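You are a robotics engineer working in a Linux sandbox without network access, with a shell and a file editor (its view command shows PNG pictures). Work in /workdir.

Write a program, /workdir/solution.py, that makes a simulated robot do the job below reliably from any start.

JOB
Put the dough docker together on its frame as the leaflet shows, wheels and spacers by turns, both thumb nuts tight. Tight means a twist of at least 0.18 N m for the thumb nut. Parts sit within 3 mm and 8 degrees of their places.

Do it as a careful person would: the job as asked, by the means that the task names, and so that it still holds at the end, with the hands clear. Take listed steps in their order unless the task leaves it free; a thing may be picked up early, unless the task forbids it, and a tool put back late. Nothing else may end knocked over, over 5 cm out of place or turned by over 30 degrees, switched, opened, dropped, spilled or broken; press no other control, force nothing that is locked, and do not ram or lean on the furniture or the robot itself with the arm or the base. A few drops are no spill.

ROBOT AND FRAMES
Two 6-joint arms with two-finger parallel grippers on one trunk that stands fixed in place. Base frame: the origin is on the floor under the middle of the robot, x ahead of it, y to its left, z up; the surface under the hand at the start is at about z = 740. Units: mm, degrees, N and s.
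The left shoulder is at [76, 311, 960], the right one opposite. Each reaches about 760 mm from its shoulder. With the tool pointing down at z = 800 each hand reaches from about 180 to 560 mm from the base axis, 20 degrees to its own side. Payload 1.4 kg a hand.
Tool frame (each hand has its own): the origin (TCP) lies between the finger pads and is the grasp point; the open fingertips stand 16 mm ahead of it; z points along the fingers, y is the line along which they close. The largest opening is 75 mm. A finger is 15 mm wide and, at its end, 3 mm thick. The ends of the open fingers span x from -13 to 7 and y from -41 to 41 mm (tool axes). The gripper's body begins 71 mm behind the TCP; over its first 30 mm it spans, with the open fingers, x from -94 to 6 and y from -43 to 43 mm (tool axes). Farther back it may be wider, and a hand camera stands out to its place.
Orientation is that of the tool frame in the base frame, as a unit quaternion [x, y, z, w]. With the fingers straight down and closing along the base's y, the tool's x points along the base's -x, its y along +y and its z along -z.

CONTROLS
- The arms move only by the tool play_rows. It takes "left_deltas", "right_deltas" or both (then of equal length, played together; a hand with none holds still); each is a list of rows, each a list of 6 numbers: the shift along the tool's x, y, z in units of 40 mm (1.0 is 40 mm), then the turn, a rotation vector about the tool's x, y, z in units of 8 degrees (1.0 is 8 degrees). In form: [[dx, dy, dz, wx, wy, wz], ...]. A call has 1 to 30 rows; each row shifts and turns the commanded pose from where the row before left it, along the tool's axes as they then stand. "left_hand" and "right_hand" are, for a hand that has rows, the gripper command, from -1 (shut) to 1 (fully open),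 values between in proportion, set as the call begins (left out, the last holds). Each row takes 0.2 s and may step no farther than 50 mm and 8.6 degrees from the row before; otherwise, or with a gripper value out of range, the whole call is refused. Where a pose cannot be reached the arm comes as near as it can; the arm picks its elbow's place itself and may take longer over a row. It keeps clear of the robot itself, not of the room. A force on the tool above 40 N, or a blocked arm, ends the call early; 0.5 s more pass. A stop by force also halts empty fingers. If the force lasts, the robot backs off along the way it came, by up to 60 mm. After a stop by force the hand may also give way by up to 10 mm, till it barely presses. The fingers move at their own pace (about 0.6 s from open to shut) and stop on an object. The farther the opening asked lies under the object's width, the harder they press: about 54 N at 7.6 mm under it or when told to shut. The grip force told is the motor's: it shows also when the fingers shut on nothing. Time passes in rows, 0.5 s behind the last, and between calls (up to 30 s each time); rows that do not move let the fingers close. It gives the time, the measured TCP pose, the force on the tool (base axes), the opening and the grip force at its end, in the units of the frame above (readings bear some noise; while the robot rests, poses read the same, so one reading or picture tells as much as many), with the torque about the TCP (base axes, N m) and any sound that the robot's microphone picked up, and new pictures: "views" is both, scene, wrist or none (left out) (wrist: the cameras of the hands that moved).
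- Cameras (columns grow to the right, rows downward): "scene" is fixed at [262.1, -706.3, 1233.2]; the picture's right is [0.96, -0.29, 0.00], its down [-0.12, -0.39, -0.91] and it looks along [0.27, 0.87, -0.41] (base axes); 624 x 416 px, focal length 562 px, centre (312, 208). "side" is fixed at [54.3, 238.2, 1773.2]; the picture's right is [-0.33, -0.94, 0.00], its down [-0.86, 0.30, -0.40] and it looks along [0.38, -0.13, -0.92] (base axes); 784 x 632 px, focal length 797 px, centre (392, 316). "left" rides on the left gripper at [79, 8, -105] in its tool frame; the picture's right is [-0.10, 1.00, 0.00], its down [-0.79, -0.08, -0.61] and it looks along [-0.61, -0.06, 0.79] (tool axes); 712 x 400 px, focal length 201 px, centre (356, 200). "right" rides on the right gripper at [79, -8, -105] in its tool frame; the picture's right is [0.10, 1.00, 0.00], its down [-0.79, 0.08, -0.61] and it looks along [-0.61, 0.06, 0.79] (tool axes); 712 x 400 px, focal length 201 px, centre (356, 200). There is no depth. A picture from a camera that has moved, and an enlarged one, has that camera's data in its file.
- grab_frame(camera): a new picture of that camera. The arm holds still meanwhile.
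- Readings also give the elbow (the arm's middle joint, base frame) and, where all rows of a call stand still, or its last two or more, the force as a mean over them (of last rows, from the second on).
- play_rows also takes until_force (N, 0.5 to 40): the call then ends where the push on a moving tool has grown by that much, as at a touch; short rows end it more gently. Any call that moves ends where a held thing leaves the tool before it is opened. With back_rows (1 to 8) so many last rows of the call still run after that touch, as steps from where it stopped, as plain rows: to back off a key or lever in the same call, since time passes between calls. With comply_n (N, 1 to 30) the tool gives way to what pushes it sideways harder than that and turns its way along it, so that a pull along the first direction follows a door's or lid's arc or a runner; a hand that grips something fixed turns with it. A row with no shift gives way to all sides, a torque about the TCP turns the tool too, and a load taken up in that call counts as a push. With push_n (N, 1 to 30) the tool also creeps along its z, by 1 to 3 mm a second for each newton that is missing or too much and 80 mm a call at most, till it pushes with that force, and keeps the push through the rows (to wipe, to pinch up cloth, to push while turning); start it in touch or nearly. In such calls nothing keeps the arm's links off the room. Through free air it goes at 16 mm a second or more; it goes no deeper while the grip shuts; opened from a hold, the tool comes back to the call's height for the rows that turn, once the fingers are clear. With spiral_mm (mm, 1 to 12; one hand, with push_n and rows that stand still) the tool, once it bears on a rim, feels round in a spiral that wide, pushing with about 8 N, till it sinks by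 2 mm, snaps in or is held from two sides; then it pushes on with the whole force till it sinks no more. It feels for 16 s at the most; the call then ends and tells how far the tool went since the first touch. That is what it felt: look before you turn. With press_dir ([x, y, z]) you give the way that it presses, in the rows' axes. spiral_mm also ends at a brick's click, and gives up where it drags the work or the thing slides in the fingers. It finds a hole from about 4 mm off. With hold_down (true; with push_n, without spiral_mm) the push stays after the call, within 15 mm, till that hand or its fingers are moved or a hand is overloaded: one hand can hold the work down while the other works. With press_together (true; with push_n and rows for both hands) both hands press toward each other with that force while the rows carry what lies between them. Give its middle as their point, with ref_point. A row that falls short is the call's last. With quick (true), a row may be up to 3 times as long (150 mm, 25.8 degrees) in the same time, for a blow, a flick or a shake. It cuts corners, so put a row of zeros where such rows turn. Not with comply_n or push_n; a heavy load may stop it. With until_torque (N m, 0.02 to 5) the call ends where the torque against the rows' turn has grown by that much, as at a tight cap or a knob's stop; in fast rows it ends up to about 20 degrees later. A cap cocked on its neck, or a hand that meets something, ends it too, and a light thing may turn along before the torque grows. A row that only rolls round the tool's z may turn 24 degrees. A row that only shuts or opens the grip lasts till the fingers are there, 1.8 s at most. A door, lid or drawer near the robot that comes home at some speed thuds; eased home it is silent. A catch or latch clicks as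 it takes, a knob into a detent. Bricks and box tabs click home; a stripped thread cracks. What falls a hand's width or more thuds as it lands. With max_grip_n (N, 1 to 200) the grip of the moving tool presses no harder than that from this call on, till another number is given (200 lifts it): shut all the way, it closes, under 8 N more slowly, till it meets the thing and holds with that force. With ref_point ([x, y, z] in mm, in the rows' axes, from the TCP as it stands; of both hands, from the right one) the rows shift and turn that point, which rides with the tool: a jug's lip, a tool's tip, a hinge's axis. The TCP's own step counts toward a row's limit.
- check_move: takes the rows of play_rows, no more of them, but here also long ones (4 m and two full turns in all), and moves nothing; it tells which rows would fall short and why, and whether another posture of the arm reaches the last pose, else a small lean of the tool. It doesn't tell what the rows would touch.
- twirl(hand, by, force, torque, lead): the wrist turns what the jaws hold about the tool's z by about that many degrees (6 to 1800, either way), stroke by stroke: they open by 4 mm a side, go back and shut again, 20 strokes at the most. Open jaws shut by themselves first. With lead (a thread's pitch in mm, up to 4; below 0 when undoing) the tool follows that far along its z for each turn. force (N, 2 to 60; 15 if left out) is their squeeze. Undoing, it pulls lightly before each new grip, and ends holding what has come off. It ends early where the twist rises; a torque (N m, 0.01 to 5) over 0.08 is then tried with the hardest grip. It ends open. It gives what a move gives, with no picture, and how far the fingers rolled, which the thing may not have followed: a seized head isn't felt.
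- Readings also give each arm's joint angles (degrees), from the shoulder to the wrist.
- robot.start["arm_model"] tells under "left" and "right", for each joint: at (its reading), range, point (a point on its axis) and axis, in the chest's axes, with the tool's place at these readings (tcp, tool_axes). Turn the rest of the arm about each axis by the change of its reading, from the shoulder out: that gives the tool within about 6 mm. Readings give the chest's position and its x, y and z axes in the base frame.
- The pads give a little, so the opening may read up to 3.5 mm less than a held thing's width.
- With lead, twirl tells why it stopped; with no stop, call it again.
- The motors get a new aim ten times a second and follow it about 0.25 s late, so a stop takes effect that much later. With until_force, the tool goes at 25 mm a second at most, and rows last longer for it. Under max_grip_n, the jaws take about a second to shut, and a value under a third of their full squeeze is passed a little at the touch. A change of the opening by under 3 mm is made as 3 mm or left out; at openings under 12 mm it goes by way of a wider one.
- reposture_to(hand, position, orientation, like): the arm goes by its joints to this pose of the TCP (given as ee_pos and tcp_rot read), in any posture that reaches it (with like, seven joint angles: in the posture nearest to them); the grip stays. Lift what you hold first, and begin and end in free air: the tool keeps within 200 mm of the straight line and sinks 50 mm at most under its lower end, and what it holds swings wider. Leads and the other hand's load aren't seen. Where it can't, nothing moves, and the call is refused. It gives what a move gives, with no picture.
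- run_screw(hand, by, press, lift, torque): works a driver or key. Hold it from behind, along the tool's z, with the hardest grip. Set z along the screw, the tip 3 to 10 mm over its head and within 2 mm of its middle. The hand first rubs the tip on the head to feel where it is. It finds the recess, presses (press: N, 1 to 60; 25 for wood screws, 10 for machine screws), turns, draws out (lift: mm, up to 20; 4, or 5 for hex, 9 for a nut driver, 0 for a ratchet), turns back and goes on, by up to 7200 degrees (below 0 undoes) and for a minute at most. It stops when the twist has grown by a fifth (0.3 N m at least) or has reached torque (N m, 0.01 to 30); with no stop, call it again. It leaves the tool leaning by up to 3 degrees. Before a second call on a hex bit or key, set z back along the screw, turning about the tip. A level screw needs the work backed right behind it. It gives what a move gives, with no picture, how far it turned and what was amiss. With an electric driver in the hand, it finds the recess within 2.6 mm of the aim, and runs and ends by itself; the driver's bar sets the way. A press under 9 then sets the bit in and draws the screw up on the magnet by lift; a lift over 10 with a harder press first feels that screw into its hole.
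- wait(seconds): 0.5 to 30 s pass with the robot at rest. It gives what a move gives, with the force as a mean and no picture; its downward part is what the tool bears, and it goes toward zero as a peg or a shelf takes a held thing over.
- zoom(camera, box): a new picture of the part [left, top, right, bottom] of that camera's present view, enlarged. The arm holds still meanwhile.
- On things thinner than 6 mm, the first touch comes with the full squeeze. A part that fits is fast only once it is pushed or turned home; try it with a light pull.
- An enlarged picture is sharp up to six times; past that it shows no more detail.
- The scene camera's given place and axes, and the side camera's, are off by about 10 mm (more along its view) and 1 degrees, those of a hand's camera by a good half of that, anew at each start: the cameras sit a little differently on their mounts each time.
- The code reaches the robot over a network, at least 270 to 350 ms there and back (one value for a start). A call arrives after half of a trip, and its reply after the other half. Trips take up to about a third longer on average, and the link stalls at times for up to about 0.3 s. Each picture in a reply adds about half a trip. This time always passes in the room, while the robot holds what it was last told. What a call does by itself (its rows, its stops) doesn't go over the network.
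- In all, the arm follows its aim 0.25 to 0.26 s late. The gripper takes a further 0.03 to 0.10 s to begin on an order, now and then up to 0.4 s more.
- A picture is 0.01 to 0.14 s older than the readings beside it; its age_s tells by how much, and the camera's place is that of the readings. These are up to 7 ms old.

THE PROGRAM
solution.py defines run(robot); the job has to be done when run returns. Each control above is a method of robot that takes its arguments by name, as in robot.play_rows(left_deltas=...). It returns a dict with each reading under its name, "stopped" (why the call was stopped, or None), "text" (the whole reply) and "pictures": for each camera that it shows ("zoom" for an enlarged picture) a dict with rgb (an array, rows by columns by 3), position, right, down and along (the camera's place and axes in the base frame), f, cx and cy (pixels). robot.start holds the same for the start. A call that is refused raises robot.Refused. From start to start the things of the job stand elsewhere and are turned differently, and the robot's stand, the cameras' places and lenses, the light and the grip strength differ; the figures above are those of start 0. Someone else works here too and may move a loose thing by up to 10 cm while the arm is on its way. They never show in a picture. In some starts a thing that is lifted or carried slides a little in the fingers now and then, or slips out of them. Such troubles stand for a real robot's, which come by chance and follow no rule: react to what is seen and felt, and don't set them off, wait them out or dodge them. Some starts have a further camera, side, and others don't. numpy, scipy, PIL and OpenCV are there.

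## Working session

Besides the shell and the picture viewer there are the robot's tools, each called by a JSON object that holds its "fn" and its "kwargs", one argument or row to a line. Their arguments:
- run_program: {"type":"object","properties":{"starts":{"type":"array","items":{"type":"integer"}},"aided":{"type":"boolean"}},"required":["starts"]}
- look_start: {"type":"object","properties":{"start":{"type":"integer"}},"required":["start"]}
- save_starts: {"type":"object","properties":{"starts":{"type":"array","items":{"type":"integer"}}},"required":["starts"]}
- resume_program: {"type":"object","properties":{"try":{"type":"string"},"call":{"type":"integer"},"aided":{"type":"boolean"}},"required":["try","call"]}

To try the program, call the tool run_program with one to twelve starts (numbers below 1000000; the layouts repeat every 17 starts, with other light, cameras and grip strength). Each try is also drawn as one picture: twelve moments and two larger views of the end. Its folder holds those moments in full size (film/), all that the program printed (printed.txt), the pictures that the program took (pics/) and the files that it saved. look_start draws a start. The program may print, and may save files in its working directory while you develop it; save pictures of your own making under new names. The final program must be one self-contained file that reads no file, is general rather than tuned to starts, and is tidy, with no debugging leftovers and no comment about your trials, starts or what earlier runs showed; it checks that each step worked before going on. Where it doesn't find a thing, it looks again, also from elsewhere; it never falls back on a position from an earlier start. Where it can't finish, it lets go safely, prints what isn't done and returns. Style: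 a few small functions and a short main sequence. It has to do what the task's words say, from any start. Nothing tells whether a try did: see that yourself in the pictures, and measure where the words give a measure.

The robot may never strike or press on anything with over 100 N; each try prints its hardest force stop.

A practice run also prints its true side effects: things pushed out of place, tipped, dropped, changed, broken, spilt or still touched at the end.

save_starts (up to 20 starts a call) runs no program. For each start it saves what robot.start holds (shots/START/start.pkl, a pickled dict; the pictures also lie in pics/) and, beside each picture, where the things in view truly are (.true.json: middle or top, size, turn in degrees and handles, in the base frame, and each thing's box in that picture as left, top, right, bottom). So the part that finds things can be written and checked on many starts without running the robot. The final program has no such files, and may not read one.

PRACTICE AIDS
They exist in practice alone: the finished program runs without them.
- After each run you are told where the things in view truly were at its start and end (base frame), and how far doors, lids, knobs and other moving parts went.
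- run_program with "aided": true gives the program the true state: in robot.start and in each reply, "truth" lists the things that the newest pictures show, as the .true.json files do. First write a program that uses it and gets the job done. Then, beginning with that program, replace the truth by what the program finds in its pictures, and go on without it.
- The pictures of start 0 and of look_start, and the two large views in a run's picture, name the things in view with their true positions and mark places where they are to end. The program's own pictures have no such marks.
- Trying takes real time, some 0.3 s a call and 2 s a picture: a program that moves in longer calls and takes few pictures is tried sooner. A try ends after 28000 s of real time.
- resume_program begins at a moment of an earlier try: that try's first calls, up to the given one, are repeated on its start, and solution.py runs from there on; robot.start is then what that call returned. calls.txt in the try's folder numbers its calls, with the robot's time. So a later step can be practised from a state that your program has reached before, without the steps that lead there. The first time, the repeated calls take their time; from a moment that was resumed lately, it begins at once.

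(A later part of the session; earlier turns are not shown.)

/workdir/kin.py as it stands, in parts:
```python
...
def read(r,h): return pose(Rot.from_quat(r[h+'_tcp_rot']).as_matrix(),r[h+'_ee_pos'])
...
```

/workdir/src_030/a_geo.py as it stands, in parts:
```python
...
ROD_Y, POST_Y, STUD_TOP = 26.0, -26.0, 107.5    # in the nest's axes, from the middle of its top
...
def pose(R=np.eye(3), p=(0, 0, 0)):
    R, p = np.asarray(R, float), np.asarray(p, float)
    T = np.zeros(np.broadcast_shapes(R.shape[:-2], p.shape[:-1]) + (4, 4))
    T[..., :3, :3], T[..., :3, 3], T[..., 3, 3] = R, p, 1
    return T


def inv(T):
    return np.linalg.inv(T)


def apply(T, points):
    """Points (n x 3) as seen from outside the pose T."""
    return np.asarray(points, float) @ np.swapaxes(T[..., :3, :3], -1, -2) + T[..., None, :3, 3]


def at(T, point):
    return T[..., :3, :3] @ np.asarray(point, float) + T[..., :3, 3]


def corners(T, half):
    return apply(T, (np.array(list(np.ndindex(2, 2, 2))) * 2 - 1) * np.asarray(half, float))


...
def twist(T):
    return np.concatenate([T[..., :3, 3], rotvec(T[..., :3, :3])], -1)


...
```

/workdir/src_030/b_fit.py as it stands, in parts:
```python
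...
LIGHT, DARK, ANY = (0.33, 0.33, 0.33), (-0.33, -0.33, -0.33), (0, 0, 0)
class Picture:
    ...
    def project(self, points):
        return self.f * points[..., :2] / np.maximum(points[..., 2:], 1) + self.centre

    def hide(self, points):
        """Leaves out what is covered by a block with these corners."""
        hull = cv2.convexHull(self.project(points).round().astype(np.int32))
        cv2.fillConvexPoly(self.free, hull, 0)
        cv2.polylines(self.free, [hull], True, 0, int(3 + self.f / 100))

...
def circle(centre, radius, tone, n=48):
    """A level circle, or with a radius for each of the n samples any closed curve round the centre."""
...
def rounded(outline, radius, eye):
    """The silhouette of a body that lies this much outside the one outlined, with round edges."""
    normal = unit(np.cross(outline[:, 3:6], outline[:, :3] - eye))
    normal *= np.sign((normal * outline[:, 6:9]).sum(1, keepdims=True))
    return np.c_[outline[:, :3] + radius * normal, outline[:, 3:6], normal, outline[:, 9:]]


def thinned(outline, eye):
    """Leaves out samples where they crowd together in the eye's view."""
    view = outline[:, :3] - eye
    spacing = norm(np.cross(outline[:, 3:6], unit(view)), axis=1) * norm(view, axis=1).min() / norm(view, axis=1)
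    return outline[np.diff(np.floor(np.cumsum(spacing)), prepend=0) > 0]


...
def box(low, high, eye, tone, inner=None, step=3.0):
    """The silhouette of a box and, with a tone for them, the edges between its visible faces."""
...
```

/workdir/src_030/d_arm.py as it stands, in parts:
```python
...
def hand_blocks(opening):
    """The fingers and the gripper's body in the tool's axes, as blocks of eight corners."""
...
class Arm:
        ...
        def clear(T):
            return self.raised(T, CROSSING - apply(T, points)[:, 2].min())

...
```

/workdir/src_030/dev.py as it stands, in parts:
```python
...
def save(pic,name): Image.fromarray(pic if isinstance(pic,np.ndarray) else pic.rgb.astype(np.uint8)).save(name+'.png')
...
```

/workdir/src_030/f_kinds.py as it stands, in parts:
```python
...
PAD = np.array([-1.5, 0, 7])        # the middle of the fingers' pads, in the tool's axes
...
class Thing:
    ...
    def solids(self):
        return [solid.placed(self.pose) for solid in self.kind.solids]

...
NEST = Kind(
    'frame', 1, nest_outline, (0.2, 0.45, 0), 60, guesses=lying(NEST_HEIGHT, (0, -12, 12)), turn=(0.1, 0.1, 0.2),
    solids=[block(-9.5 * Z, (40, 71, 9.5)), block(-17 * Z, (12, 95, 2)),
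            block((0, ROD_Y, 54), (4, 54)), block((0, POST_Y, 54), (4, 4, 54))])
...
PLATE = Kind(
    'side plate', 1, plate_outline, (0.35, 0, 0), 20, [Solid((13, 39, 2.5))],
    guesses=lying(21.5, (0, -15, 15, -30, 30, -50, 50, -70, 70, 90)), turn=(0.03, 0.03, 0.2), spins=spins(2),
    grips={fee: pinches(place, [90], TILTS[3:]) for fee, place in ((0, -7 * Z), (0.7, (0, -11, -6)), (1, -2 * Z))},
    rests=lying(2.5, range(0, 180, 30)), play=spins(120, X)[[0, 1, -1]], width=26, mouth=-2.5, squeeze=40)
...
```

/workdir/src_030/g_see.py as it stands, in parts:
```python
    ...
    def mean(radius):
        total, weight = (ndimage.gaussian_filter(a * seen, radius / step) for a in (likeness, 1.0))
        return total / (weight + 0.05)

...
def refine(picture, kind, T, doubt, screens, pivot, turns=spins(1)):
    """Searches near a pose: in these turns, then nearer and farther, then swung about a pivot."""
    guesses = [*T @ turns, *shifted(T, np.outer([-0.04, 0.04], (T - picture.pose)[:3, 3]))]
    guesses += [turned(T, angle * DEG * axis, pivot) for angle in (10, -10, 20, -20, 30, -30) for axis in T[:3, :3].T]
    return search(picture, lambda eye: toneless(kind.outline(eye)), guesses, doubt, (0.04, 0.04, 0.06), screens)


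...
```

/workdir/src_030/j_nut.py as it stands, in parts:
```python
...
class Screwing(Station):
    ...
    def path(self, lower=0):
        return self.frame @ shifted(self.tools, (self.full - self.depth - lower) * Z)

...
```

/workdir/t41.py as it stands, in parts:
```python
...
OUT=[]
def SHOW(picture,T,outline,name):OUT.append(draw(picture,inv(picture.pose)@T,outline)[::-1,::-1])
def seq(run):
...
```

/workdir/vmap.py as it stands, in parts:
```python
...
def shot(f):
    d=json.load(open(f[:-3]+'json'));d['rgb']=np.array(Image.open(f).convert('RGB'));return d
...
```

```bash
cd /workdir && awk '/SEATED handle/{f=1} f{print} /SEATED side/{exit}' runs/030_start60/log.txt | cut -c1-190 | head -170
```

```text
SEATED handle t 672.40
CHECKPOINT step7 call 408 time 672.40
plan si@514,306 l c4.6 t50 h-88 t 672.40
  identify side plate [514.98 306.27] 1.00 [509.71 304.59 757.73]
  neighbour board 0.76 [-4.01 -3.12 -5.64]
  approach [-5.27 -1.68 -2.8 ] 2.40 cost 1.53
  measure side plate 0.96 [ 0.01 -0.1   0.  ] [-0.06 -0.3  -0.05]
  at hold [-0.1  -1.04 -0.3 ]
  width 25.40
  measure side plate 0.59 [0.58 1.55 3.58] [-9.24 -0.08 -1.41]
TROUBLE the side plate is not where it should be
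plan si@507,305 l c6.0 t47 h93 t 698.20
  identify side plate [507.47 305.37] 0.98 [508.11 304.34 760.8 ]
  neighbour board 0.76 [ 1.48  2.21 -2.38]
  approach [ 0.65 -1.04  2.35] 1.63 cost 1.84
  measure side plate 0.92 [ 0.27 -0.92 -0.08] [-0.11 -0.02  0.02]
  at hold [ 0.19 -0.08  0.96]
  width 25.20
  measure side plate 0.85 [-0.42 -0.38  1.42] [-0.13 -0.46 -0.19]
  descent cost 1.44 gap 1 heading -89.82
  measure side plate 0.94 [ 0.31 -2.09 -0.73] [ 0.3  -0.23 -0.59]
  sight 0.79 [ 1.04 -1.33 -0.01] [-0.49  0.86 -0.4 ] error [-3.03  2.68  9.65] miss [-1.89  2.56 -5.61] 
  sight 0.87 [ 1.03 -1.61 -0.14] [-0.42  0.77 -0.48] error [-3.01  2.86  9.78] miss [-1.88  2.46 -5.61] 
  measure side plate 0.93 [ 0.   -0.29  0.21] [-0.14  0.31 -0.01]
  sight 0.85 [ 1.64  0.03 -0.67] [-0.33  0.78 -0.49] error [ 0.79 -0.99  9.61] miss [1.56 0.08 5.07] 
  measure side plate 0.61 [-1.26  5.92 -3.23] [ 0.26 -0.58 -1.26]
TROUBLE the side plate is not where it should be
plan si@506,300 l c7.8 t50 h-89 t 758.80
  identify side plate [506.96 300.48] 0.98 [504.96 299.61 757.14]
  neighbour board 0.78 [-1.73 -2.07 -6.28]
  approach [-2.   -0.87 -4.55] 0.90 cost 2.08
  measure side plate 0.96 [0.26 1.82 1.  ] [-0.34 -0.08 -0.  ]
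  at hold [0.23 0.15 0.06]
  width 25.40
  measure side plate 0.93 [-0.09  1.54 -0.81] [-0.25 -0.5   0.17]
  descent cost 1.15 gap 1 heading -90.48
  measure side plate 0.98 [-0.36 -0.86  0.13] [-0.08  0.18 -0.13]
  sight 0.82 [ 1.65  0.44 -0.64] [-0.42  0.84 -0.4 ] error [-5.31 -0.63 14.14] miss [-3.22 -0.33 -2.36] 
  sight 0.83 [ 1.64  0.51 -0.65] [-0.35  0.73 -0.39] error [-5.27 -0.68 14.17] miss [-3.22 -0.33 -2.36] 
  measure side plate 0.96 [-0.1   0.16 -0.1 ] [0.03 0.04 0.05]
  sight 0.77 [ 1.96  0.94 -1.14] [-0.39  0.72 -0.43] error [1.19 1.2  4.37] miss [ 1.86  0.9  -0.14] 
  measure side plate 0.88 [ 0.36 -0.12  0.1 ] [-0.04 -0.07 -0.36]
  sight 0.70 [ 1.74  0.23 -0.79] [-0.34  0.73 -0.47] error [1.68 1.88 1.6 ] miss [ 1.35  0.63 -2.03] 
  measure side plate 0.91 [-0.59  0.11 -0.65] [-0.07 -0.03  0.12]
  sight 0.72 [ 0.53 -1.36 -0.55] [-0.35  0.74 -0.43] error [0.92 2.03 2.91] miss [ 0.06 -0.5  -0.89] 
  measure side plate 0.85 [-0.67 -0.03  0.63] [-0.07 -0.1  -0.12]
  sight 0.79 [ 0.46 -1.25 -0.71] [-0.33  0.71 -0.45] error [-1.05 -0.09  3.68] miss [-0.86 -1.26 -0.52] 
  peck [1.11 0.33 0.  ]
  measure side plate 0.94 [ 0.26 -0.35 -0.48] [-0.11 -0.1  -0.23]
  sight 0.74 [ 1.01 -1.18 -0.51] [-0.36  0.72 -0.41] error [-0.36 -1.22  5.39] miss [ 0.12 -1.43  1.66] 
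  measure side plate 0.68 [ 4.68 -4.34 -0.24] [ 0.31  0.16 -0.38]
  sight 0.76 [ 1.15 -0.56 -0.98] [-0.3   0.75 -0.46] error [ 5.01 -5.44  7.36] miss [ 0.4  -1.16  3.25] 
  measure side plate 0.92 [-3.65 -0.86  0.55] [ 0.05 -0.13 -0.71]
  sight 0.78 [ 1.45  0.98 -0.93] [-0.31  0.75 -0.39] error [-3.49 -2.53  5.43] miss [ 0.58 -0.49  1.57] 
  measure side plate 0.92 [-0.48 -0.02 -0.26] [-0.03  0.07  0.34]
  sight 0.72 [ 1.42  0.81 -1.18] [-0.31  0.76 -0.4 ] error [-0.63  0.96  0.81] miss [-0.27  0.46 -3.4 ] 
  peck [-0.66  0.39 -0.92]
  measure side plate 0.87 [-1.78  4.87 -1.57] [-0.41 -0.25 -0.05]
  sight 0.76 [ 0.72 -1.   -1.12] [-0.3   0.74 -0.31] error [-0.64  6.65  3.78] miss [-0.37 -0.78 -0.59] 
  measure side plate 0.96 [ 0.64 -5.06 -0.23] [0.3  0.11 0.68]
  sight 0.77 [ 0.76 -1.29 -0.9 ] [-0.29  0.71 -0.33] error [-0.7  -4.41  2.17] miss [-0.88 -0.52 -1.19] 
  measure side plate 0.91 [ 0.05 -0.02 -0.27] [-0.07 -0.03 -0.08]
  sight 0.77 [ 1.92  1.02 -1.01] [-0.31  0.72 -0.38] error [-0.88 -2.06  3.78] miss [ 0.49 -0.5  -0.31] 
  measure side plate 0.94 [ 0.29 -0.06  0.03] [-0.01 -0.05 -0.09]
  sight 0.72 [ 2.06  0.69 -0.97] [-0.33  0.74 -0.39] error [0.28 0.5  3.8 ] miss [ 0.55 -0.33 -0.14] 
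  peck [ 1.04 -0.29  0.3 ]
  measure side plate 0.87 [ 0.72 -0.1  -0.1 ] [-0.24 -0.08 -1.02]
  sight 0.75 [ 1.73  0.58 -0.48] [-0.34  0.76 -0.37] error [0.05 0.68 1.27] miss [-0.81 -0.2  -2.21] 
  peck [ 1.81 -1.23 -0.39]
  measure side plate 0.87 [0.39 0.05 0.16] [-0.03 -0.01 -0.12]
  sight 0.78 [ 0.52 -1.2  -0.62] [-0.3   0.69 -0.38] error [1.81 1.69 3.92] miss [ 0.69 -0.78 -0.23] 
  measure side plate 0.94 [ 0.39 -0.35 -0.07] [ 0.01 -0.17  0.1 ]
  sight 0.77 [ 0.56 -1.55 -0.8 ] [-0.33  0.68 -0.4 ] error [ 0.04 -0.16  1.13] miss [ 0.25 -0.94 -3.01] 
  peck [ 2.12 -0.71  0.59]
  measure side plate 0.83 [-0.15 -0.   -0.07] [-0.02  0.05 -0.42]
  sight 0.76 [ 0.46 -1.17 -1.2 ] [-0.35  0.69 -0.46] error [ 0.43 -0.81  6.75] miss [ 0.46 -0.94  2.39] 
  peck [ 2.28 -0.8   0.84]
  measure side plate 0.81 [ 0.64 -0.13 -0.28] [-0.11 -0.3  -0.76]
  sight 0.74 [ 1.41  0.85 -0.78] [-0.41  0.79 -0.44] error [ 0.25 -2.68  5.95] miss [ 0.81 -0.92  2.44] 
  measure side plate 0.85 [ 0.14 -4.82  0.11] [0.24 0.4  0.79]
  sight 0.75 [ 1.4   0.67 -0.86] [-0.35  0.77 -0.42] error [-0.03 -4.05  2.39] miss [ 0.05 -0.32 -1.3 ] 
  measure side plate 0.86 [-1.3   5.77 -1.41] [-0.48 -0.34  0.71]
  sight 0.73 [ 1.56  0.9  -0.84] [-0.37  0.75 -0.42] error [-3.01  4.47  1.34] miss [-1.78 -0.69 -3.03] 
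  measure side plate 0.85 [ 1.52 -4.83 -0.18] [ 0.27 -0.25 -1.43]
  sight 0.75 [ 0.78 -0.68 -1.07] [-0.32  0.75 -0.45] error [ 1.88 -3.04  4.7 ] miss [-0.16 -0.44  0.84] 
  measure side plate 0.86 [-0.3   0.18 -0.13] [-0.05  0.11  0.37]
  sight 0.70 [ 0.36 -1.27 -1.  ] [-0.37  0.74 -0.46] error [-0.27  0.41  1.22] miss [-0.19 -1.25 -2.72] 
  peck [0.87 0.46 0.25]
  measure side plate 0.91 [-0.14  0.28 -0.12] [-0.01  0.08  0.53]
  sight 0.72 [ 0.38 -1.44 -1.06] [-0.35  0.74 -0.49] error [0.17 0.63 7.37] miss [ 0.59 -0.52  3.3 ] 
  peck [1.1  0.09 0.36]
  measure side plate 0.86 [-0.91 -4.99 -1.02] [ 0.11 -0.24  0.74]
  sight 0.71 [ 1.25  0.06 -1.08] [-0.4   0.75 -0.51] error [-0.11 -5.19  5.34] miss [0.92 0.04 1.69] 
  measure side plate 0.92 [ 0.04  0.3  -0.06] [-0.02  0.19  0.09]
  sight 0.76 [ 1.87  0.79 -0.99] [-0.38  0.78 -0.51] error [-1.93 -1.    0.31] miss [-0.99 -1.14 -3.56] 
  measure side plate 1.00 [-0.01  0.32 -0.2 ] [-0.13 -0.15 -0.27]
  sight 0.67 [ 1.54  0.57 -0.8 ] [-0.4   0.79 -0.52] error [0.6  0.37 3.61] miss [ 0.34 -0.49 -0.19] 
  peck [ 1.07 -0.24 -0.12]
  measure side plate 0.82 [ 0.96 -5.05 -0.38] [ 0.28  0.01 -0.16]
  sight 0.69 [ 0.55 -1.4  -0.95] [-0.37  0.77 -0.62] error [ 1.65 -3.56  5.33] miss [-0.01 -0.78  1.62] 
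  measure side plate 0.98 [-0.29  0.22  0.54] [-0.15 -0.01 -0.1 ]
  sight 0.73 [ 1.32  0.41 -0.7 ] [-0.32  0.8  -0.65] error [-1.43 -0.02  1.67] miss [-0.35  0.51 -2.1 ] 
  measure side plate 0.98 [0.11 0.   0.28] [-0.07 -0.04 -0.03]
  sight 0.72 [ 1.32  0.07 -0.68] [-0.37  0.82 -0.66] error [-0.11  0.02  3.55] miss [ 0.15 -1.07 -0.44] 
  peck [ 1.38 -0.   -0.43]
  measure side plate 0.96 [-0.14  0.07  0.33] [ 0.03 -0.06  0.17]
  sight 0.71 [ 1.47  0.6  -0.49] [-0.38  0.81 -0.63] error [-0.68 -1.25  4.8 ] miss [-0.33 -1.59  1.02] 
  measure side plate 0.92 [ 0.95  0.08 -0.1 ] [ 0.01 -0.1  -1.21]
  sight 0.70 [ 1.61  0.68 -0.94] [-0.39  0.8  -0.63] error [ 0.38 -0.14  4.5 ] miss [ 0.07 -0.49  0.09] 
  peck [-0.09  0.82 -7.07]
  before [ -0.51  -1.1  -11.04]
  lower 13 0 [ -0.27  -0.75 -17.58] [0.8, -0.5, 0.1]
  down 18.00 [ -0.67  -1.14 -17.9 ] [0.8, -0.2, -0.1]
  sight 0.65 [ 0.19 -0.23 -1.22] [-0.42  0.75 -0.59] miss [-0.29 -1.71  0.06] 
  measure side plate 0.76 [-0.2  -4.32  2.35] [-0.32  0.26 -0.08]
  found [-0.21 -4.34  0.  ] 16.68 for 19.00 0.41
SEATED side plate t 962.60
```

```bash
cd /workdir && ls runs/030_start60 | grep m_side | tr '\n' ' '; python3 t41.py 030_start60 2>&1 | cut -c1-150 | head -60; cat mont.py; cat vmap.py
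```

```text
v137_m_side.jpg v138_m_side.jpg v140_m_side.jpg v141_m_side.jpg v142_m_side.jpg v145_m_side.jpg v147_m_side.jpg v149_m_side.jpg v150_m_side.jpg v151_m_side.jpg v154_m_side.jpg v156_m_side.jpg v158_m_side.jpg v160_m_side.jpg v162_m_side.jpg v164_m_side.jpg v166_m_side.jpg v168_m_side.jpg v170_m_side.jpg v172_m_side.jpg v174_m_side.jpg v176_m_side.jpg v178_m_side.jpg v180_m_side.jpg v182_m_side.jpg v184_m_side.jpg v186_m_side.jpg v188_m_side.jpg v190_m_side.jpg v192_m_side.jpg v194_m_side.jpg v196_m_side.jpg v198_m_side.jpg v200_m_side.jpg v202_m_side.jpg v204_m_side.jpg v206_m_side.jpg v208_m_side.jpg v210_m_side.jpg v212_m_side.jpg v215_m_side.jpg 030_start60
  v138 old 0.59 new 0.98 [ 0. -0.  0.] [ 0. -0. -0.] 0.1s
  v141 old 0.85 new 0.86 [-0. -0.  0.] [ 0. -0.  0.] 0.2s
  v142 old 0.94 new 0.87 [-0.31  1.81 -0.32] [ 0.33 -0.14 -0.5 ] 0.1s
  v145 old 0.93 new 0.95 [-0.2   1.31 -0.2 ] [ 0.23  0.26 -0.43] 0.1s
  v147 old 0.61 new 0.95 [-0.16  0.65 -0.12] [ 0.21 -0.14 -0.32] 0.1s
  v150 old 0.93 new 0.90 [0. 0. 0.] [0. 0. 0.] 0.1s
  v151 old 0.98 new 0.89 [-0.1   1.06 -0.06] [ 0.03  0.17 -0.17] 0.1s
  v154 old 0.96 new 0.92 [-1.41 -3.39  0.34] [-0.27  0.06 -1.59] 0.1s
  v156 old 0.88 new 0.89 [-0.1  -3.2   0.31] [-0.27  0.1  -1.21] 0.0s
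  v158 old 0.91 new 0.87 [-0.69 -3.09  0.31] [-0.26 -0.02 -2.05] 0.0s
  v160 old 0.85 new 0.89 [-1.52 -2.63  0.27] [-0.23 -0.   -2.35] 0.0s
  v162 old 0.94 new 0.85 [-0.75 -2.86  0.27] [-0.38 -0.02 -2.54] 1.2s
  v164 old 0.68 new 0.77 [-0.18 -6.32  0.57] [-0.58  0.05 -2.8 ] 1.1s
  v166 old 0.92 new 0.85 [  0.69 -11.5    1.05] [-0.95  0.07 -1.74] 1.3s
  v168 old 0.92 new 0.96 [ 0.34 -6.16  0.57] [-0.61  0.07 -1.16] 0.2s
  v170 old 0.87 new 0.87 [ 0.52 -5.43  0.5 ] [-0.56  0.13 -0.95] 0.1s
  v172 old 0.96 new 0.91 [-0.05 -5.    0.47] [-0.53  0.05 -1.55] 0.1s
  v174 old 0.91 new 0.90 [ 0.49 -4.75  0.44] [-0.52  0.15 -1.  ] 0.1s
  v176 old 0.94 new 0.89 [-0.67 -4.23  0.4 ] [-0.49 -0.05 -2.49] 0.1s
  v178 old 0.87 new 0.91 [-1.29  1.91 -0.17] [-0.17 -0.   -2.48] 0.2s
  v180 old 0.87 new 0.91 [-0.84  1.18 -0.1 ] [-0.23  0.02 -1.81] 0.1s
  v182 old 0.94 new 0.89 [-0.53  1.07 -0.09] [-0.24  0.1  -1.12] 0.1s
  v184 old 0.83 new 0.82 [-0.05  0.7  -0.08] [-0.23  0.17 -0.33] 1.2s
  v186 old 0.81 new 0.84 [ 0.02  0.69 -0.08] [-0.31  0.17 -0.43] 1.1s
  v188 old 0.85 new 0.90 [ 0.01  0.62 -0.07] [-0.3   0.18 -0.47] 0.0s
  v190 old 0.86 new 0.90 [ 0.02  0.64 -0.07] [-0.32  0.18 -0.45] 0.1s
  v192 old 0.85 new 0.86 [ 0.87 -4.85  0.43] [-0.66  0.13 -0.21] 0.1s
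  v194 old 0.86 new 0.88 [ 0.43 -5.32  0.47] [-0.7   0.1  -0.89] 0.0s
  v196 old 0.91 new 0.89 [ 0.65 -5.59  0.47] [-0.71  0.16 -0.51] 0.0s
  v198 old 0.86 new 0.77 [ 0.97 -5.55  0.47] [-0.72  0.19 -0.22] 1.3s
  v200 old 0.92 new 0.90 [-0.96 -6.79  0.6 ] [-0.78  0.23 -0.24] 0.0s
  v202 old 1.00 new 0.96 [ 0.53 -6.83  0.61] [-0.79  0.02 -1.47] 0.0s
  v204 old 0.82 new 0.54 [ 8.73 -5.59  0.33] [-0.52  0.77  9.15] 1.0s
  v206 old 0.98 new 0.83 [ -1.91 -11.26   1.01] [-1.08 -0.   -2.39] 1.1s
  v208 old 0.98 new 0.85 [-0.54 -9.8   0.88] [-0.99 -0.17 -3.51] 1.1s
  v210 old 0.96 new 0.78 [  1.58 -14.97   1.35] [-1.33 -0.13 -2.98] 1.1s
  v212 old 0.92 new 0.83 [  1.01 -14.88   1.34] [-1.32  0.02 -2.38] 1.1s
  v215 old 0.76 new 0.61 [  0.66 -15.52   2.72] [-1.3   1.47 15.62] 1.0s
import sys
from PIL import Image
def mont(files,out,cols=2,w=None):
    ims=[Image.open(f).convert('RGB') for f in files]
    if w: ims=[i.resize((w,int(i.size[1]*w/i.size[0]))) for i in ims]
    W=max(i.size[0] for i in ims);H=max(i.size[1] for i in ims)
    rows=(len(ims)+cols-1)//cols
    M=Image.new('RGB',(W*cols,H*rows))
    for k,i in enumerate(ims): M.paste(i,((k%cols)*W,(k//cols)*H))
    M.save(out)
if __name__=='__main__':
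    mont(sys.argv[4:],sys.argv[1],int(sys.argv[2]),int(sys.argv[3]) or None)
import glob,json,os,pickle,numpy as np
from PIL import Image
def vmap(run):
    """v-file -> raw picture path"""
    c=f'runs/{run}/vmap.pkl'
    if os.path.exists(c):return pickle.load(open(c,'rb'))
    P=sorted(glob.glob(f'runs/{run}/pics/*_zoom.png'),key=lambda f:int(os.path.basename(f).split('_')[0]))
    th=lambda im:np.asarray(im.convert('RGB').resize((89,50),Image.BOX),np.float32)
    T=np.array([th(Image.open(f).rotate(180)) for f in P]);M={};j=0
    for v in sorted(glob.glob(f'runs/{run}/v*.jpg'),key=lambda f:int(os.path.basename(f)[1:].split('_')[0])):
        d=np.median(abs(T[j:j+40]-th(Image.open(v))).sum(-1).reshape(-1,4450),1)+abs(T[j:j+40]-th(Image.open(v))).mean((1,2,3))
        k=j+int(np.argmin(d));M[os.path.basename(v)]=P[k];j=k
    pickle.dump(M,open(c,'wb'));return M
def shot(f):
    d=json.load(open(f[:-3]+'json'));d['rgb']=np.array(Image.open(f).convert('RGB'));return d
if __name__=='__main__':
    import sys
    for r in sys.argv[1:]:M=vmap(r);print(r,len(M))
```

```bash
cd /workdir/runs/030_start60 && python3 ../../mont.py /workdir/a.png 2 712 v162_m_side.jpg v164_m_side.jpg v166_m_side.jpg v170_m_side.jpg v172_m_side.jpg v202_m_side.jpg
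```

```text
(no output)
```

View /workdir/a.png

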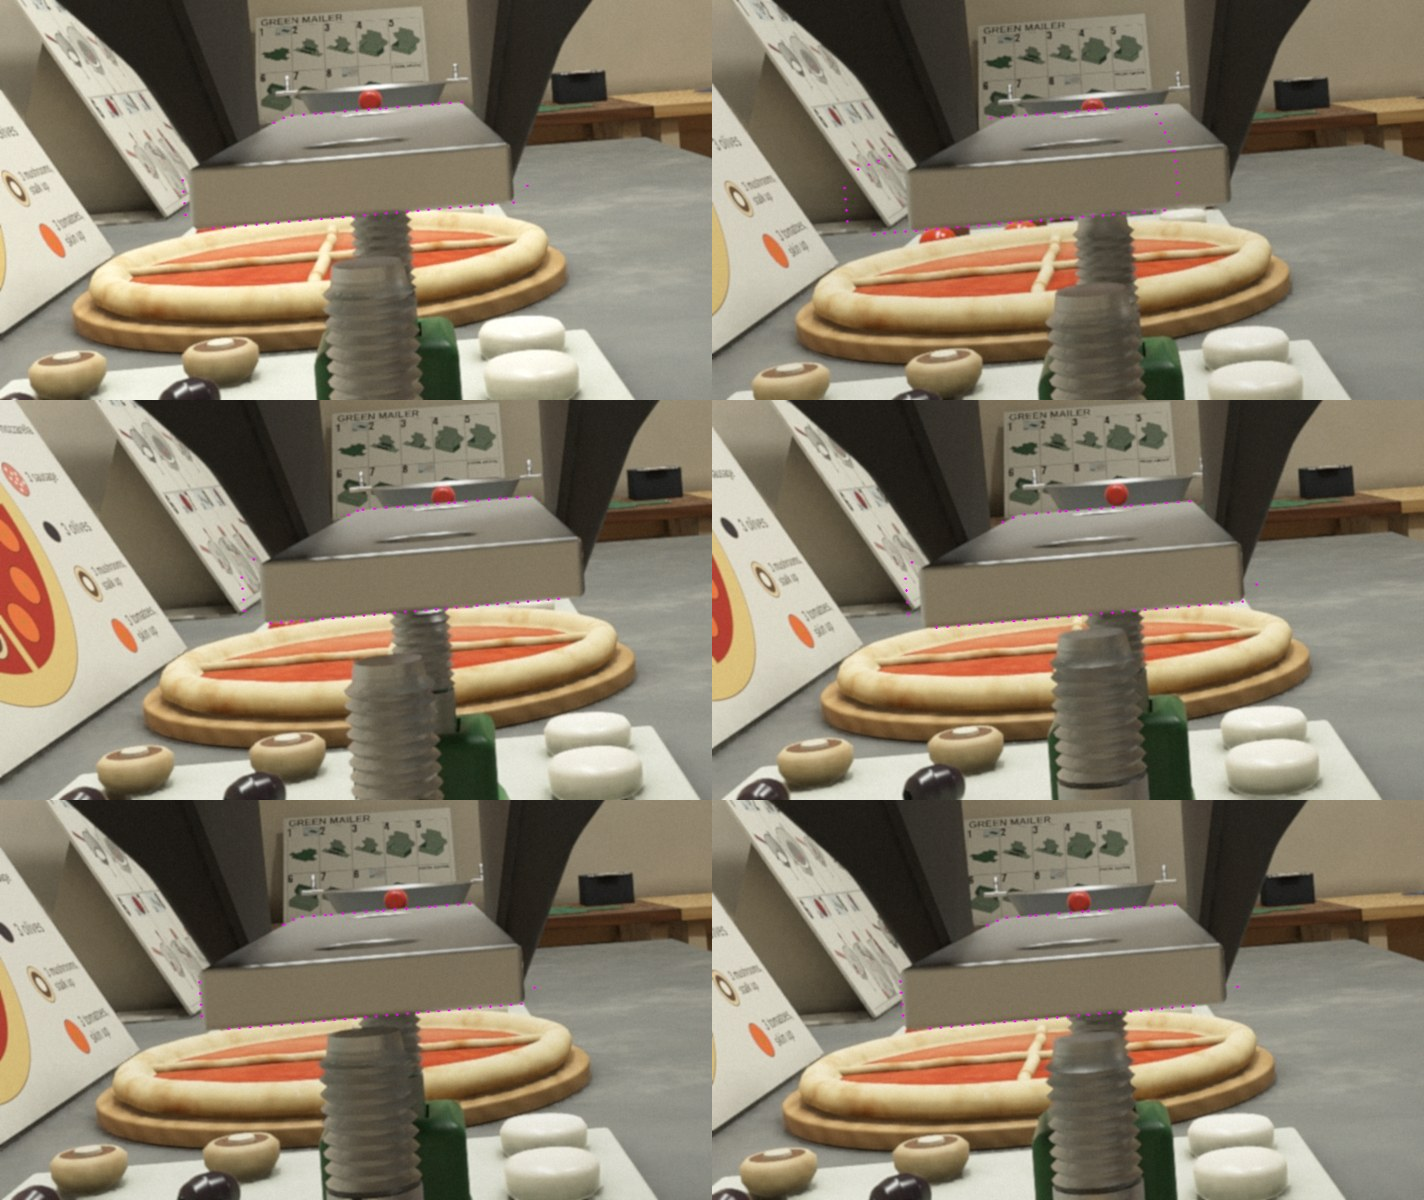

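```bash
cd /workdir && sed -n 95,170p src/a_geo.py; cat ed.py build.sh
```

```text
def unit(v):
    return v / (norm(v, axis=-1, keepdims=True) + 1e-12)


def bearing(v):
    return np.arctan2(v[..., 1], v[..., 0])


def wrap(angle, period=2 * np.pi):
    return (angle + period / 2) % period - period / 2


def angle_about(axis, a, b):
    """The turn about an axis that takes direction a towards direction b."""
    return np.arctan2(np.cross(a, b) @ axis, (a * b).sum(-1) - (a @ axis) * (b @ axis))


def turn_onto(a, b):
    """Rotation vector of the shortest turn from direction a to direction b."""
    axis = np.cross(a, b)
    return unit(axis) * np.arctan2(norm(axis), a @ b)


def pointing(p, heading, tilt):
    """The tool at p, leaning from straight down towards the heading, its fingers closing level."""
    R = rot(np.multiply.outer(heading, Z)) @ rot(np.multiply.outer(tilt, -Y)) @ np.diag([-1.0, 1, -1])
    return pose(R, p)


def between(A, B, mm, deg):
    """Poses on the straight way from A (left out) to B, in steps of at most that size."""
    v, d = rotvec(A[:3, :3].T @ B[:3, :3]), B[:3, 3] - A[:3, 3]
    n = int(max(1, np.ceil(norm(d) / mm), np.ceil(norm(v) / DEG / deg)))
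    s = np.arange(1, n + 1)[:, None] / n
    return pose(A[:3, :3] @ rot(v * s), A[:3, 3] + d * s)


class Solid:
    """A box, or an upright cylinder if only its radius and half height are given."""

    def __init__(self, half, T=np.eye(4)):
        self.half, self.pose = np.array(half, float), T

    def placed(self, T):
        return Solid(self.half, T @ self.pose)

    def points(self):
        """Points on its surface."""
        if len(self.half) == 3:
            return skin(corners(self.pose, self.half), max(6, self.half.max() / 6))
        radius, half = self.half
        upright = np.outer(np.linspace(-half, half, int(3 + half / 5)), Z) + radius * X
        return apply(self.pose @ spins(12), upright).reshape(-1, 3)

    def distance(self, points):
        local = abs((points - self.pose[:3, 3]) @ self.pose[:3, :3])
        if len(self.half) == 2:
            local = np.stack([np.hypot(local[..., 0], local[..., 1]), local[..., 2]], -1)
        beyond = local - self.half
        return norm(np.maximum(beyond, 0), axis=-1) + np.minimum(beyond.max(-1), 0)


def block(middle, half):
    return Solid(half, pose(p=middle))


def clearance(solids, clouds, margins=0):
    """For each cloud of points, how far it stays from the solids, less its points' margins."""
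    least = np.full(clouds.shape[:-2], np.inf)
    for solid in solids:
        least = np.minimum(least, (solid.distance(clouds) - margins).min(-1))
    return least


def sub(f,a,b):
    f='src/'+f+'.py';s=open(f).read();assert s.count(a)==1,(f,s.count(a),a);open(f,'w').write(s.replace(a,b))
def cut(f,a,b,new):
    f='src/'+f+'.py';s=open(f).read();i=s.index(a);j=s.index(b,i+1) if b else len(s);open(f,'w').write(s[:i]+new+s[j:])
#!/bin/bash
# usage: build.sh extra.py...
cat src/[a-c]_*.py src/dev.py src/[d-y]_*.py "$@" > solution.py; python3 -m py_compile solution.py
```

```bash
cd /workdir && cat > t49.py <<'E'
exec(open('t41.py').read().split("if __name__")[0])
def reveal(p,arm,T,kind,doubt):
    hull=apply(T,kind.hull);front=hull[apply(inv(arm.pose),hull)[:,0]>8]
    if len(front)<4:return
    pts=(front[:,None]+corners(np.eye(4),(doubt,)*3)).reshape(-1,3)
    h=cv2.convexHull(p.project(apply(inv(p.pose),pts)).round().astype(np.int32))
    cv2.fillConvexPoly(p.free,h,1);p.free[:4]=p.free[-4:]=0;p.free[:,:4]=p.free[:,-4:]=0
mode=int(sys.argv[1])
if mode>=2:
    def plate_outline(eye):
        half = np.array([12.25, 38.25, 1.75])
        return thinned(np.vstack([rounded(box(-half, half, eye, ANY, step=0.8), 0.75, eye)]
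                             + [circle(y*Y+np.sign(eye[2])*2.45*Z,4.7,ANY,32)[:32*(abs(eye[2])>6)] for y in (ROD_Y, POST_Y)]), eye)
    PLATE.outline=plate_outline
allj=[]
for run in sorted(sum((glob.glob('runs/'+a) for a in sys.argv[2:]),[])):
    run=run[5:]
    if not os.path.exists(f'runs/{run}/cp_step7.pkl'):continue
    J=[];S=[];tl=set()
    try:
      for b,arm,tilt,new,f,v,l in seq(run):
        p=Picture(shot(f));arm.read_pose=p.read_pose@inv(arm.nominal_mount);p.pose=arm.camera;arm.opening=25.2
        for piece in hand_blocks(25.2):p.hide(apply(inv(arm.mount),piece))
        if new:held=inv(PLATE.holds[np.argmin(abs(np.degrees(np.arcsin(-PLATE.holds[:8,2,0]))-tilt))])
        if mode:reveal(p,arm,arm.pose@held,PLATE,2)
        T,share=refine(p,PLATE,arm.pose@held,6 if new else 4,NEST.solids[:0],at(arm.pose,PAD))
        d=twist(inv(held)@inv(arm.pose)@T)
        if not new:J.append(d)
        S.append(share);tl.add(tilt)
        if share>.62:held=inv(arm.pose)@T
        SHOW(p,T,PLATE.outline,'');Image.fromarray(OUT[-1].copy()).save(f'/tmp/p{mode}_{run[4:]}_{v[:4]}.jpg');OUT.clear()
    except Exception as x:print('exc',x)
    if len(J)>1:
        J=np.array(J[:-1]);allj.append(J)
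        print(run,tl,len(J),'share min %.2f mean %.2f'%(min(S),np.mean(S)),'rms',np.sqrt((J[:,:3]**2).mean(0)),np.degrees(np.sqrt((J[:,3:]**2).mean(0))),'jumps',(norm(J[:,:3],axis=1)>2).sum())
J=np.vstack(allj);print('ALL',len(J),np.sqrt((J[:,:3]**2).mean(0)),np.degrees(np.sqrt((J[:,3:]**2).mean(0))),'median',np.median(abs(J[:,:3]),0),'jumps',(norm(J[:,:3],axis=1)>2).sum())
E
python3 vmap.py $(ls runs | grep -E '^030') > /dev/null; (python3 t49.py 0 '030_*' > o1.txt &  python3 t49.py 1 '030_*' > o2.txt; wait); cat o1.txt o2.txt
```

```text
030_start51 {37.0} 6 share min 0.79 mean 0.91 rms [0.05 0.29 0.13] [0.07 0.16 0.17] jumps 0
030_start53 {43.0} 10 share min 0.70 mean 0.93 rms [0.12 0.06 0.04] [0.03 0.05 0.17] jumps 0
030_start55 {25.0, 50.0, 51.0, 47.0} 7 share min 0.55 mean 0.72 rms [1.34 3.31 2.09] [1.2  0.37 0.62] jumps 3
030_start56 {42.0} 2 share min 0.72 mean 0.87 rms [0.19 0.99 0.18] [0.1  0.06 0.01] jumps 0
030_start57 {41.0} 4 share min 0.76 mean 0.90 rms [0.04 0.22 0.06] [0.03 0.21 0.04] jumps 0
030_start60 {50.0, 47.0} 34 share min 0.73 mean 0.90 rms [0.26 1.21 0.11] [0.11 0.12 0.34] jumps 2
030_start61 {43.0} 3 share min 0.68 mean 0.87 rms [0.02 0.06 0.01] [0.03 0.18 0.03] jumps 0
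030_start62 {46.0} 6 share min 0.70 mean 0.93 rms [0.08 0.46 0.08] [0.11 0.05 0.03] jumps 0
030_start63 {37.0} 2 share min 0.77 mean 0.92 rms [0.02 0.52 0.15] [0.12 0.13 0.03] jumps 0
030_start64 {43.0} 5 share min 0.73 mean 0.92 rms [0.14 0.06 0.03] [0.02 0.14 0.23] jumps 0
030_start65 {43.0} 2 share min 0.76 mean 0.90 rms [0.04 0.04 0.03] [0.01 0.03 0.05] jumps 0
030_start66 {42.0} 9 share min 0.76 mean 0.94 rms [0.02 0.1  0.01] [0.03 0.03 0.03] jumps 0
ALL 90 [0.41 1.2  0.59] [0.34 0.15 0.28] median [0.05 0.09 0.02] jumps 5
030_start51 {37.0} 6 share min 0.74 mean 0.90 rms [0.07 0.25 0.11] [0.06 0.11 0.18] jumps 0
030_start53 {43.0} 10 share min 0.73 mean 0.91 rms [0.1  0.14 0.04] [0.04 0.04 0.12] jumps 0
030_start55 {25.0, 50.0, 51.0, 47.0} 7 share min 0.48 mean 0.65 rms [1.69 3.06 2.25] [6.44 0.47 0.66] jumps 3
030_start56 {42.0} 2 share min 0.68 mean 0.85 rms [0.02 0.1  0.01] [0.01 0.05 0.06] jumps 0
030_start57 {41.0} 4 share min 0.72 mean 0.88 rms [0.05 0.23 0.06] [0.03 0.18 0.03] jumps 0
030_start60 {50.0, 47.0} 34 share min 0.69 mean 0.91 rms [0.03 0.34 0.04] [0.06 0.1  0.08] jumps 0
030_start61 {43.0} 3 share min 0.64 mean 0.85 rms [0.07 0.54 0.1 ] [0.07 0.15 0.15] jumps 0
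030_start62 {46.0} 6 share min 0.66 mean 0.89 rms [0.15 0.08 0.17] [0.29 0.08 0.28] jumps 0
030_start63 {37.0} 2 share min 0.76 mean 0.90 rms [0.19 0.77 0.24] [0.16 0.18 0.14] jumps 0
030_start64 {43.0} 5 share min 0.70 mean 0.91 rms [0.07 0.13 0.05] [0.03 0.11 0.11] jumps 0
030_start65 {43.0} 2 share min 0.70 mean 0.87 rms [0.12 0.05 0.02] [0.02 0.01 0.19] jumps 0
030_start66 {42.0} 9 share min 0.71 mean 0.92 rms [0.01 0.12 0.02] [0.03 0.03 0.03] jumps 0
ALL 90 [0.48 0.9  0.63] [1.8  0.16 0.22] median [0.02 0.12 0.02] jumps 3
```

```bash
cd /workdir && awk '/SEATED handle/{f=1} f{print} /SEATED side/{exit}' runs/030_start55/log.txt | cut -c1-190 | head -70; ls /tmp/p1_start55*; python3 mont.py a.png 3 520 /tmp/p1_start55*
```

```text
SEATED handle t 607.50
CHECKPOINT step7 call 397 time 607.50
plan si@497,319 l c8.4 t49 h85 t 607.50
  identify side plate [497.29 320.  ] 1.00 [494.41 319.69 758.87]
  neighbour board 0.90 [-2.77 -2.25 -2.61]
  approach [-2.88 -0.31  1.89] 2.01 cost inf
plan si@494,319 l c11.4 t51 h83 t 617.20
  identify side plate [494.41 319.69] 1.00 [494.31 319.45 759.52]
  neighbour board 0.85 [-0.12 -0.4  -4.47]
  approach [-0.1  -0.24 -0.98] 0.04 cost 1.40
  measure side plate 0.93 [-0.5  -1.78 -0.63] [-0.15  0.01 -0.08]
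  at hold [-0.15 -0.61  0.55]
  width 24.80
  measure side plate 0.87 [-0.81 -1.82 -0.56] [0.02 0.3  0.04]
  descent cost 1.57 gap 1 heading -87.33
  measure side plate 0.96 [-1.39  0.74 -0.59] [ 0.05 -0.24  0.09]
  sight 0.42 [ 8.08 -1.87  2.59] [ 0.34 -0.05  0.24] error [-1.38  2.37  7.98] miss [-1.28  1.97 -7.96] 
TROUBLE the frame is not to be seen in its nest
plan si@493,314 l c13.9 t50 h83 t 661.90
  identify side plate [493.22 314.83] 0.99 [493.7  314.32 759.69]
  neighbour board 0.89 [ 0.36 -1.8  -4.28]
  approach [ 0.48 -0.5  -1.43] 1.38 cost 2.11
  measure side plate 0.94 [-0.73 -1.47 -0.43] [-0.13  0.08 -0.04]
  at hold [ 0.29 -1.03  0.86]
  width 24.80
  measure side plate 0.88 [ 0.1  -0.3  -0.17] [0.03 0.32 0.05]
  descent cost 1.63 gap 1 heading -87.68
  measure side plate 0.98 [-1.48  0.55 -1.38] [ 0.3  -0.4  -0.13]
  sight 0.42 [11.98 -5.67  2.9 ] [-0.07  0.04 -0.18] error [-0.34  2.66  8.71] miss [-0.29  2.22 -7.19] 
TROUBLE the frame is not to be seen in its nest
plan si@491,311 l c15.9 t25 h83 ->380,-2 y0 T0 t 704.70
  identify side plate [491.58 311.93] 1.00 [492.3  315.34 757.86]
  neighbour board 0.96 [ 0.82  3.81 -6.02]
  approach [ 0.72  3.41 -5.31] 0.81 cost 0.71
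  measure side plate 0.98 [-0.37  0.13  0.23] [-0.2   0.15  0.09]
  at hold [-0.55  0.21  1.32]
  width 24.80
  measure side plate 0.97 [-0.74  0.29  0.8 ] [ 0.32 -0.51 -0.4 ]
  measure side plate 0.96 [-0.27 -0.35 -0.05] [0.27 0.3  0.25]
plan si@382,-1 r c9.8 t47 h48 t 742.10
  identify side plate [382.22  -1.56] 0.99 [384.91   2.78 743.43]
  approach [2.69 4.35 0.72] 0.64 cost 0.99
  measure side plate 0.94 [ 0.12 -1.31  0.24] [-0.28  0.17 -0.  ]
  at hold [ 0.27 -1.35  0.2 ]
  width 24.80
  measure side plate 0.92 [-0.26 -2.65 -0.91] [-0.14  0.41 -0.29]
  descent cost 1.54 gap 1 heading 92.57
  measure side plate 0.97 [0.27 0.16 0.87] [ 0.14 -0.13 -0.04]
  sight 0.82 [4.36 0.17 2.99] [ 0.61  0.18 -1.13] error [-5.42  0.28  9.03] miss [-0.77  0.61 -3.83] 
  sight 0.84 [4.36 0.1  3.01] [ 0.64  0.13 -1.09] error [-5.42  0.36  8.91] miss [-0.78  0.6  -3.93] 
  measure side plate 0.85 [-0.86  0.97  0.21] [0.04 0.1  0.05]
  sight 0.82 [ 4.78 -1.07  2.79] [ 0.65  0.08 -1.2 ] error [-1.15  0.71  4.15] miss [-0.61 -0.36  0.02] 
  measure side plate 0.89 [-1.22 -0.03 -1.37] [ 0.02  0.17 -0.02]
  sight 0.82 [ 4.69 -1.33  2.64] [ 0.6   0.1  -1.16] error [0.19 0.34 3.79] miss [ 0.2   0.13 -0.26] 
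  peck [-0.51 -0.92 -6.09]
  before [ -0.06  -0.71 -12.09]
  lower 13 0 [  0.01  -0.59 -13.36] [1.0, -0.2, -0.5]
  measure side plate 0.90 [-1.    1.72  0.94] [ 0.24 -0.07  0.03]
  sight 0.73 [ 3.73 -1.36  2.75] [ 0.69  0.09 -1.2 ] error [ -0.19   0.19 -10.32] miss [-0.78 -0.26 -3.04] 
  before [ -0.19   0.19 -10.32]
  lower 13 1 [ -0.09  -0.21 -14.28] [0.9, 0.0, -0.5]
  before [  0.67  -0.87 -10.28]
  lower 13 2 [  1.06  -1.05 -14.37] [2.5, -0.3, 1.4]
  before [ -1.38   0.66 -12.01]
  lower 13 3 [  0.21   0.53 -14.26] [2.4, -0.1, 1.2]
  before [ -0.68   0.17 -11.03]
  lower 13 4 [ -0.28  -0.21 -16.51] [0.6, 0.6, -0.8]
  down 18.00 [ -0.2   -0.15 -19.15] [-8.4, -1.9, -1.7]
  sight 0.68 [ 2.71 -2.44  2.27] [ 0.66  0.11 -1.17] miss [-0.85 -0.35 -0.4 ] 
  measure side plate 0.90 [ 0.11  0.66 -0.01] [-3.21 -0.05  0.04]
/tmp/p1_start55_v139.jpg
/tmp/p1_start55_v140.jpg
/tmp/p1_start55_v144.jpg
/tmp/p1_start55_v145.jpg
/tmp/p1_start55_v149.jpg
/tmp/p1_start55_v150.jpg
/tmp/p1_start55_v153.jpg
/tmp/p1_start55_v154.jpg
/tmp/p1_start55_v157.jpg
/tmp/p1_start55_v159.jpg
/tmp/p1_start55_v161.jpg
/tmp/p1_start55_v164.jpg
```

```bash
cd /workdir/runs/030_start55 && python3 ../../mont.py /workdir/a.png 1 1100 v141_tips.jpg v146_tips.jpg
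```

```text
(no output)
```

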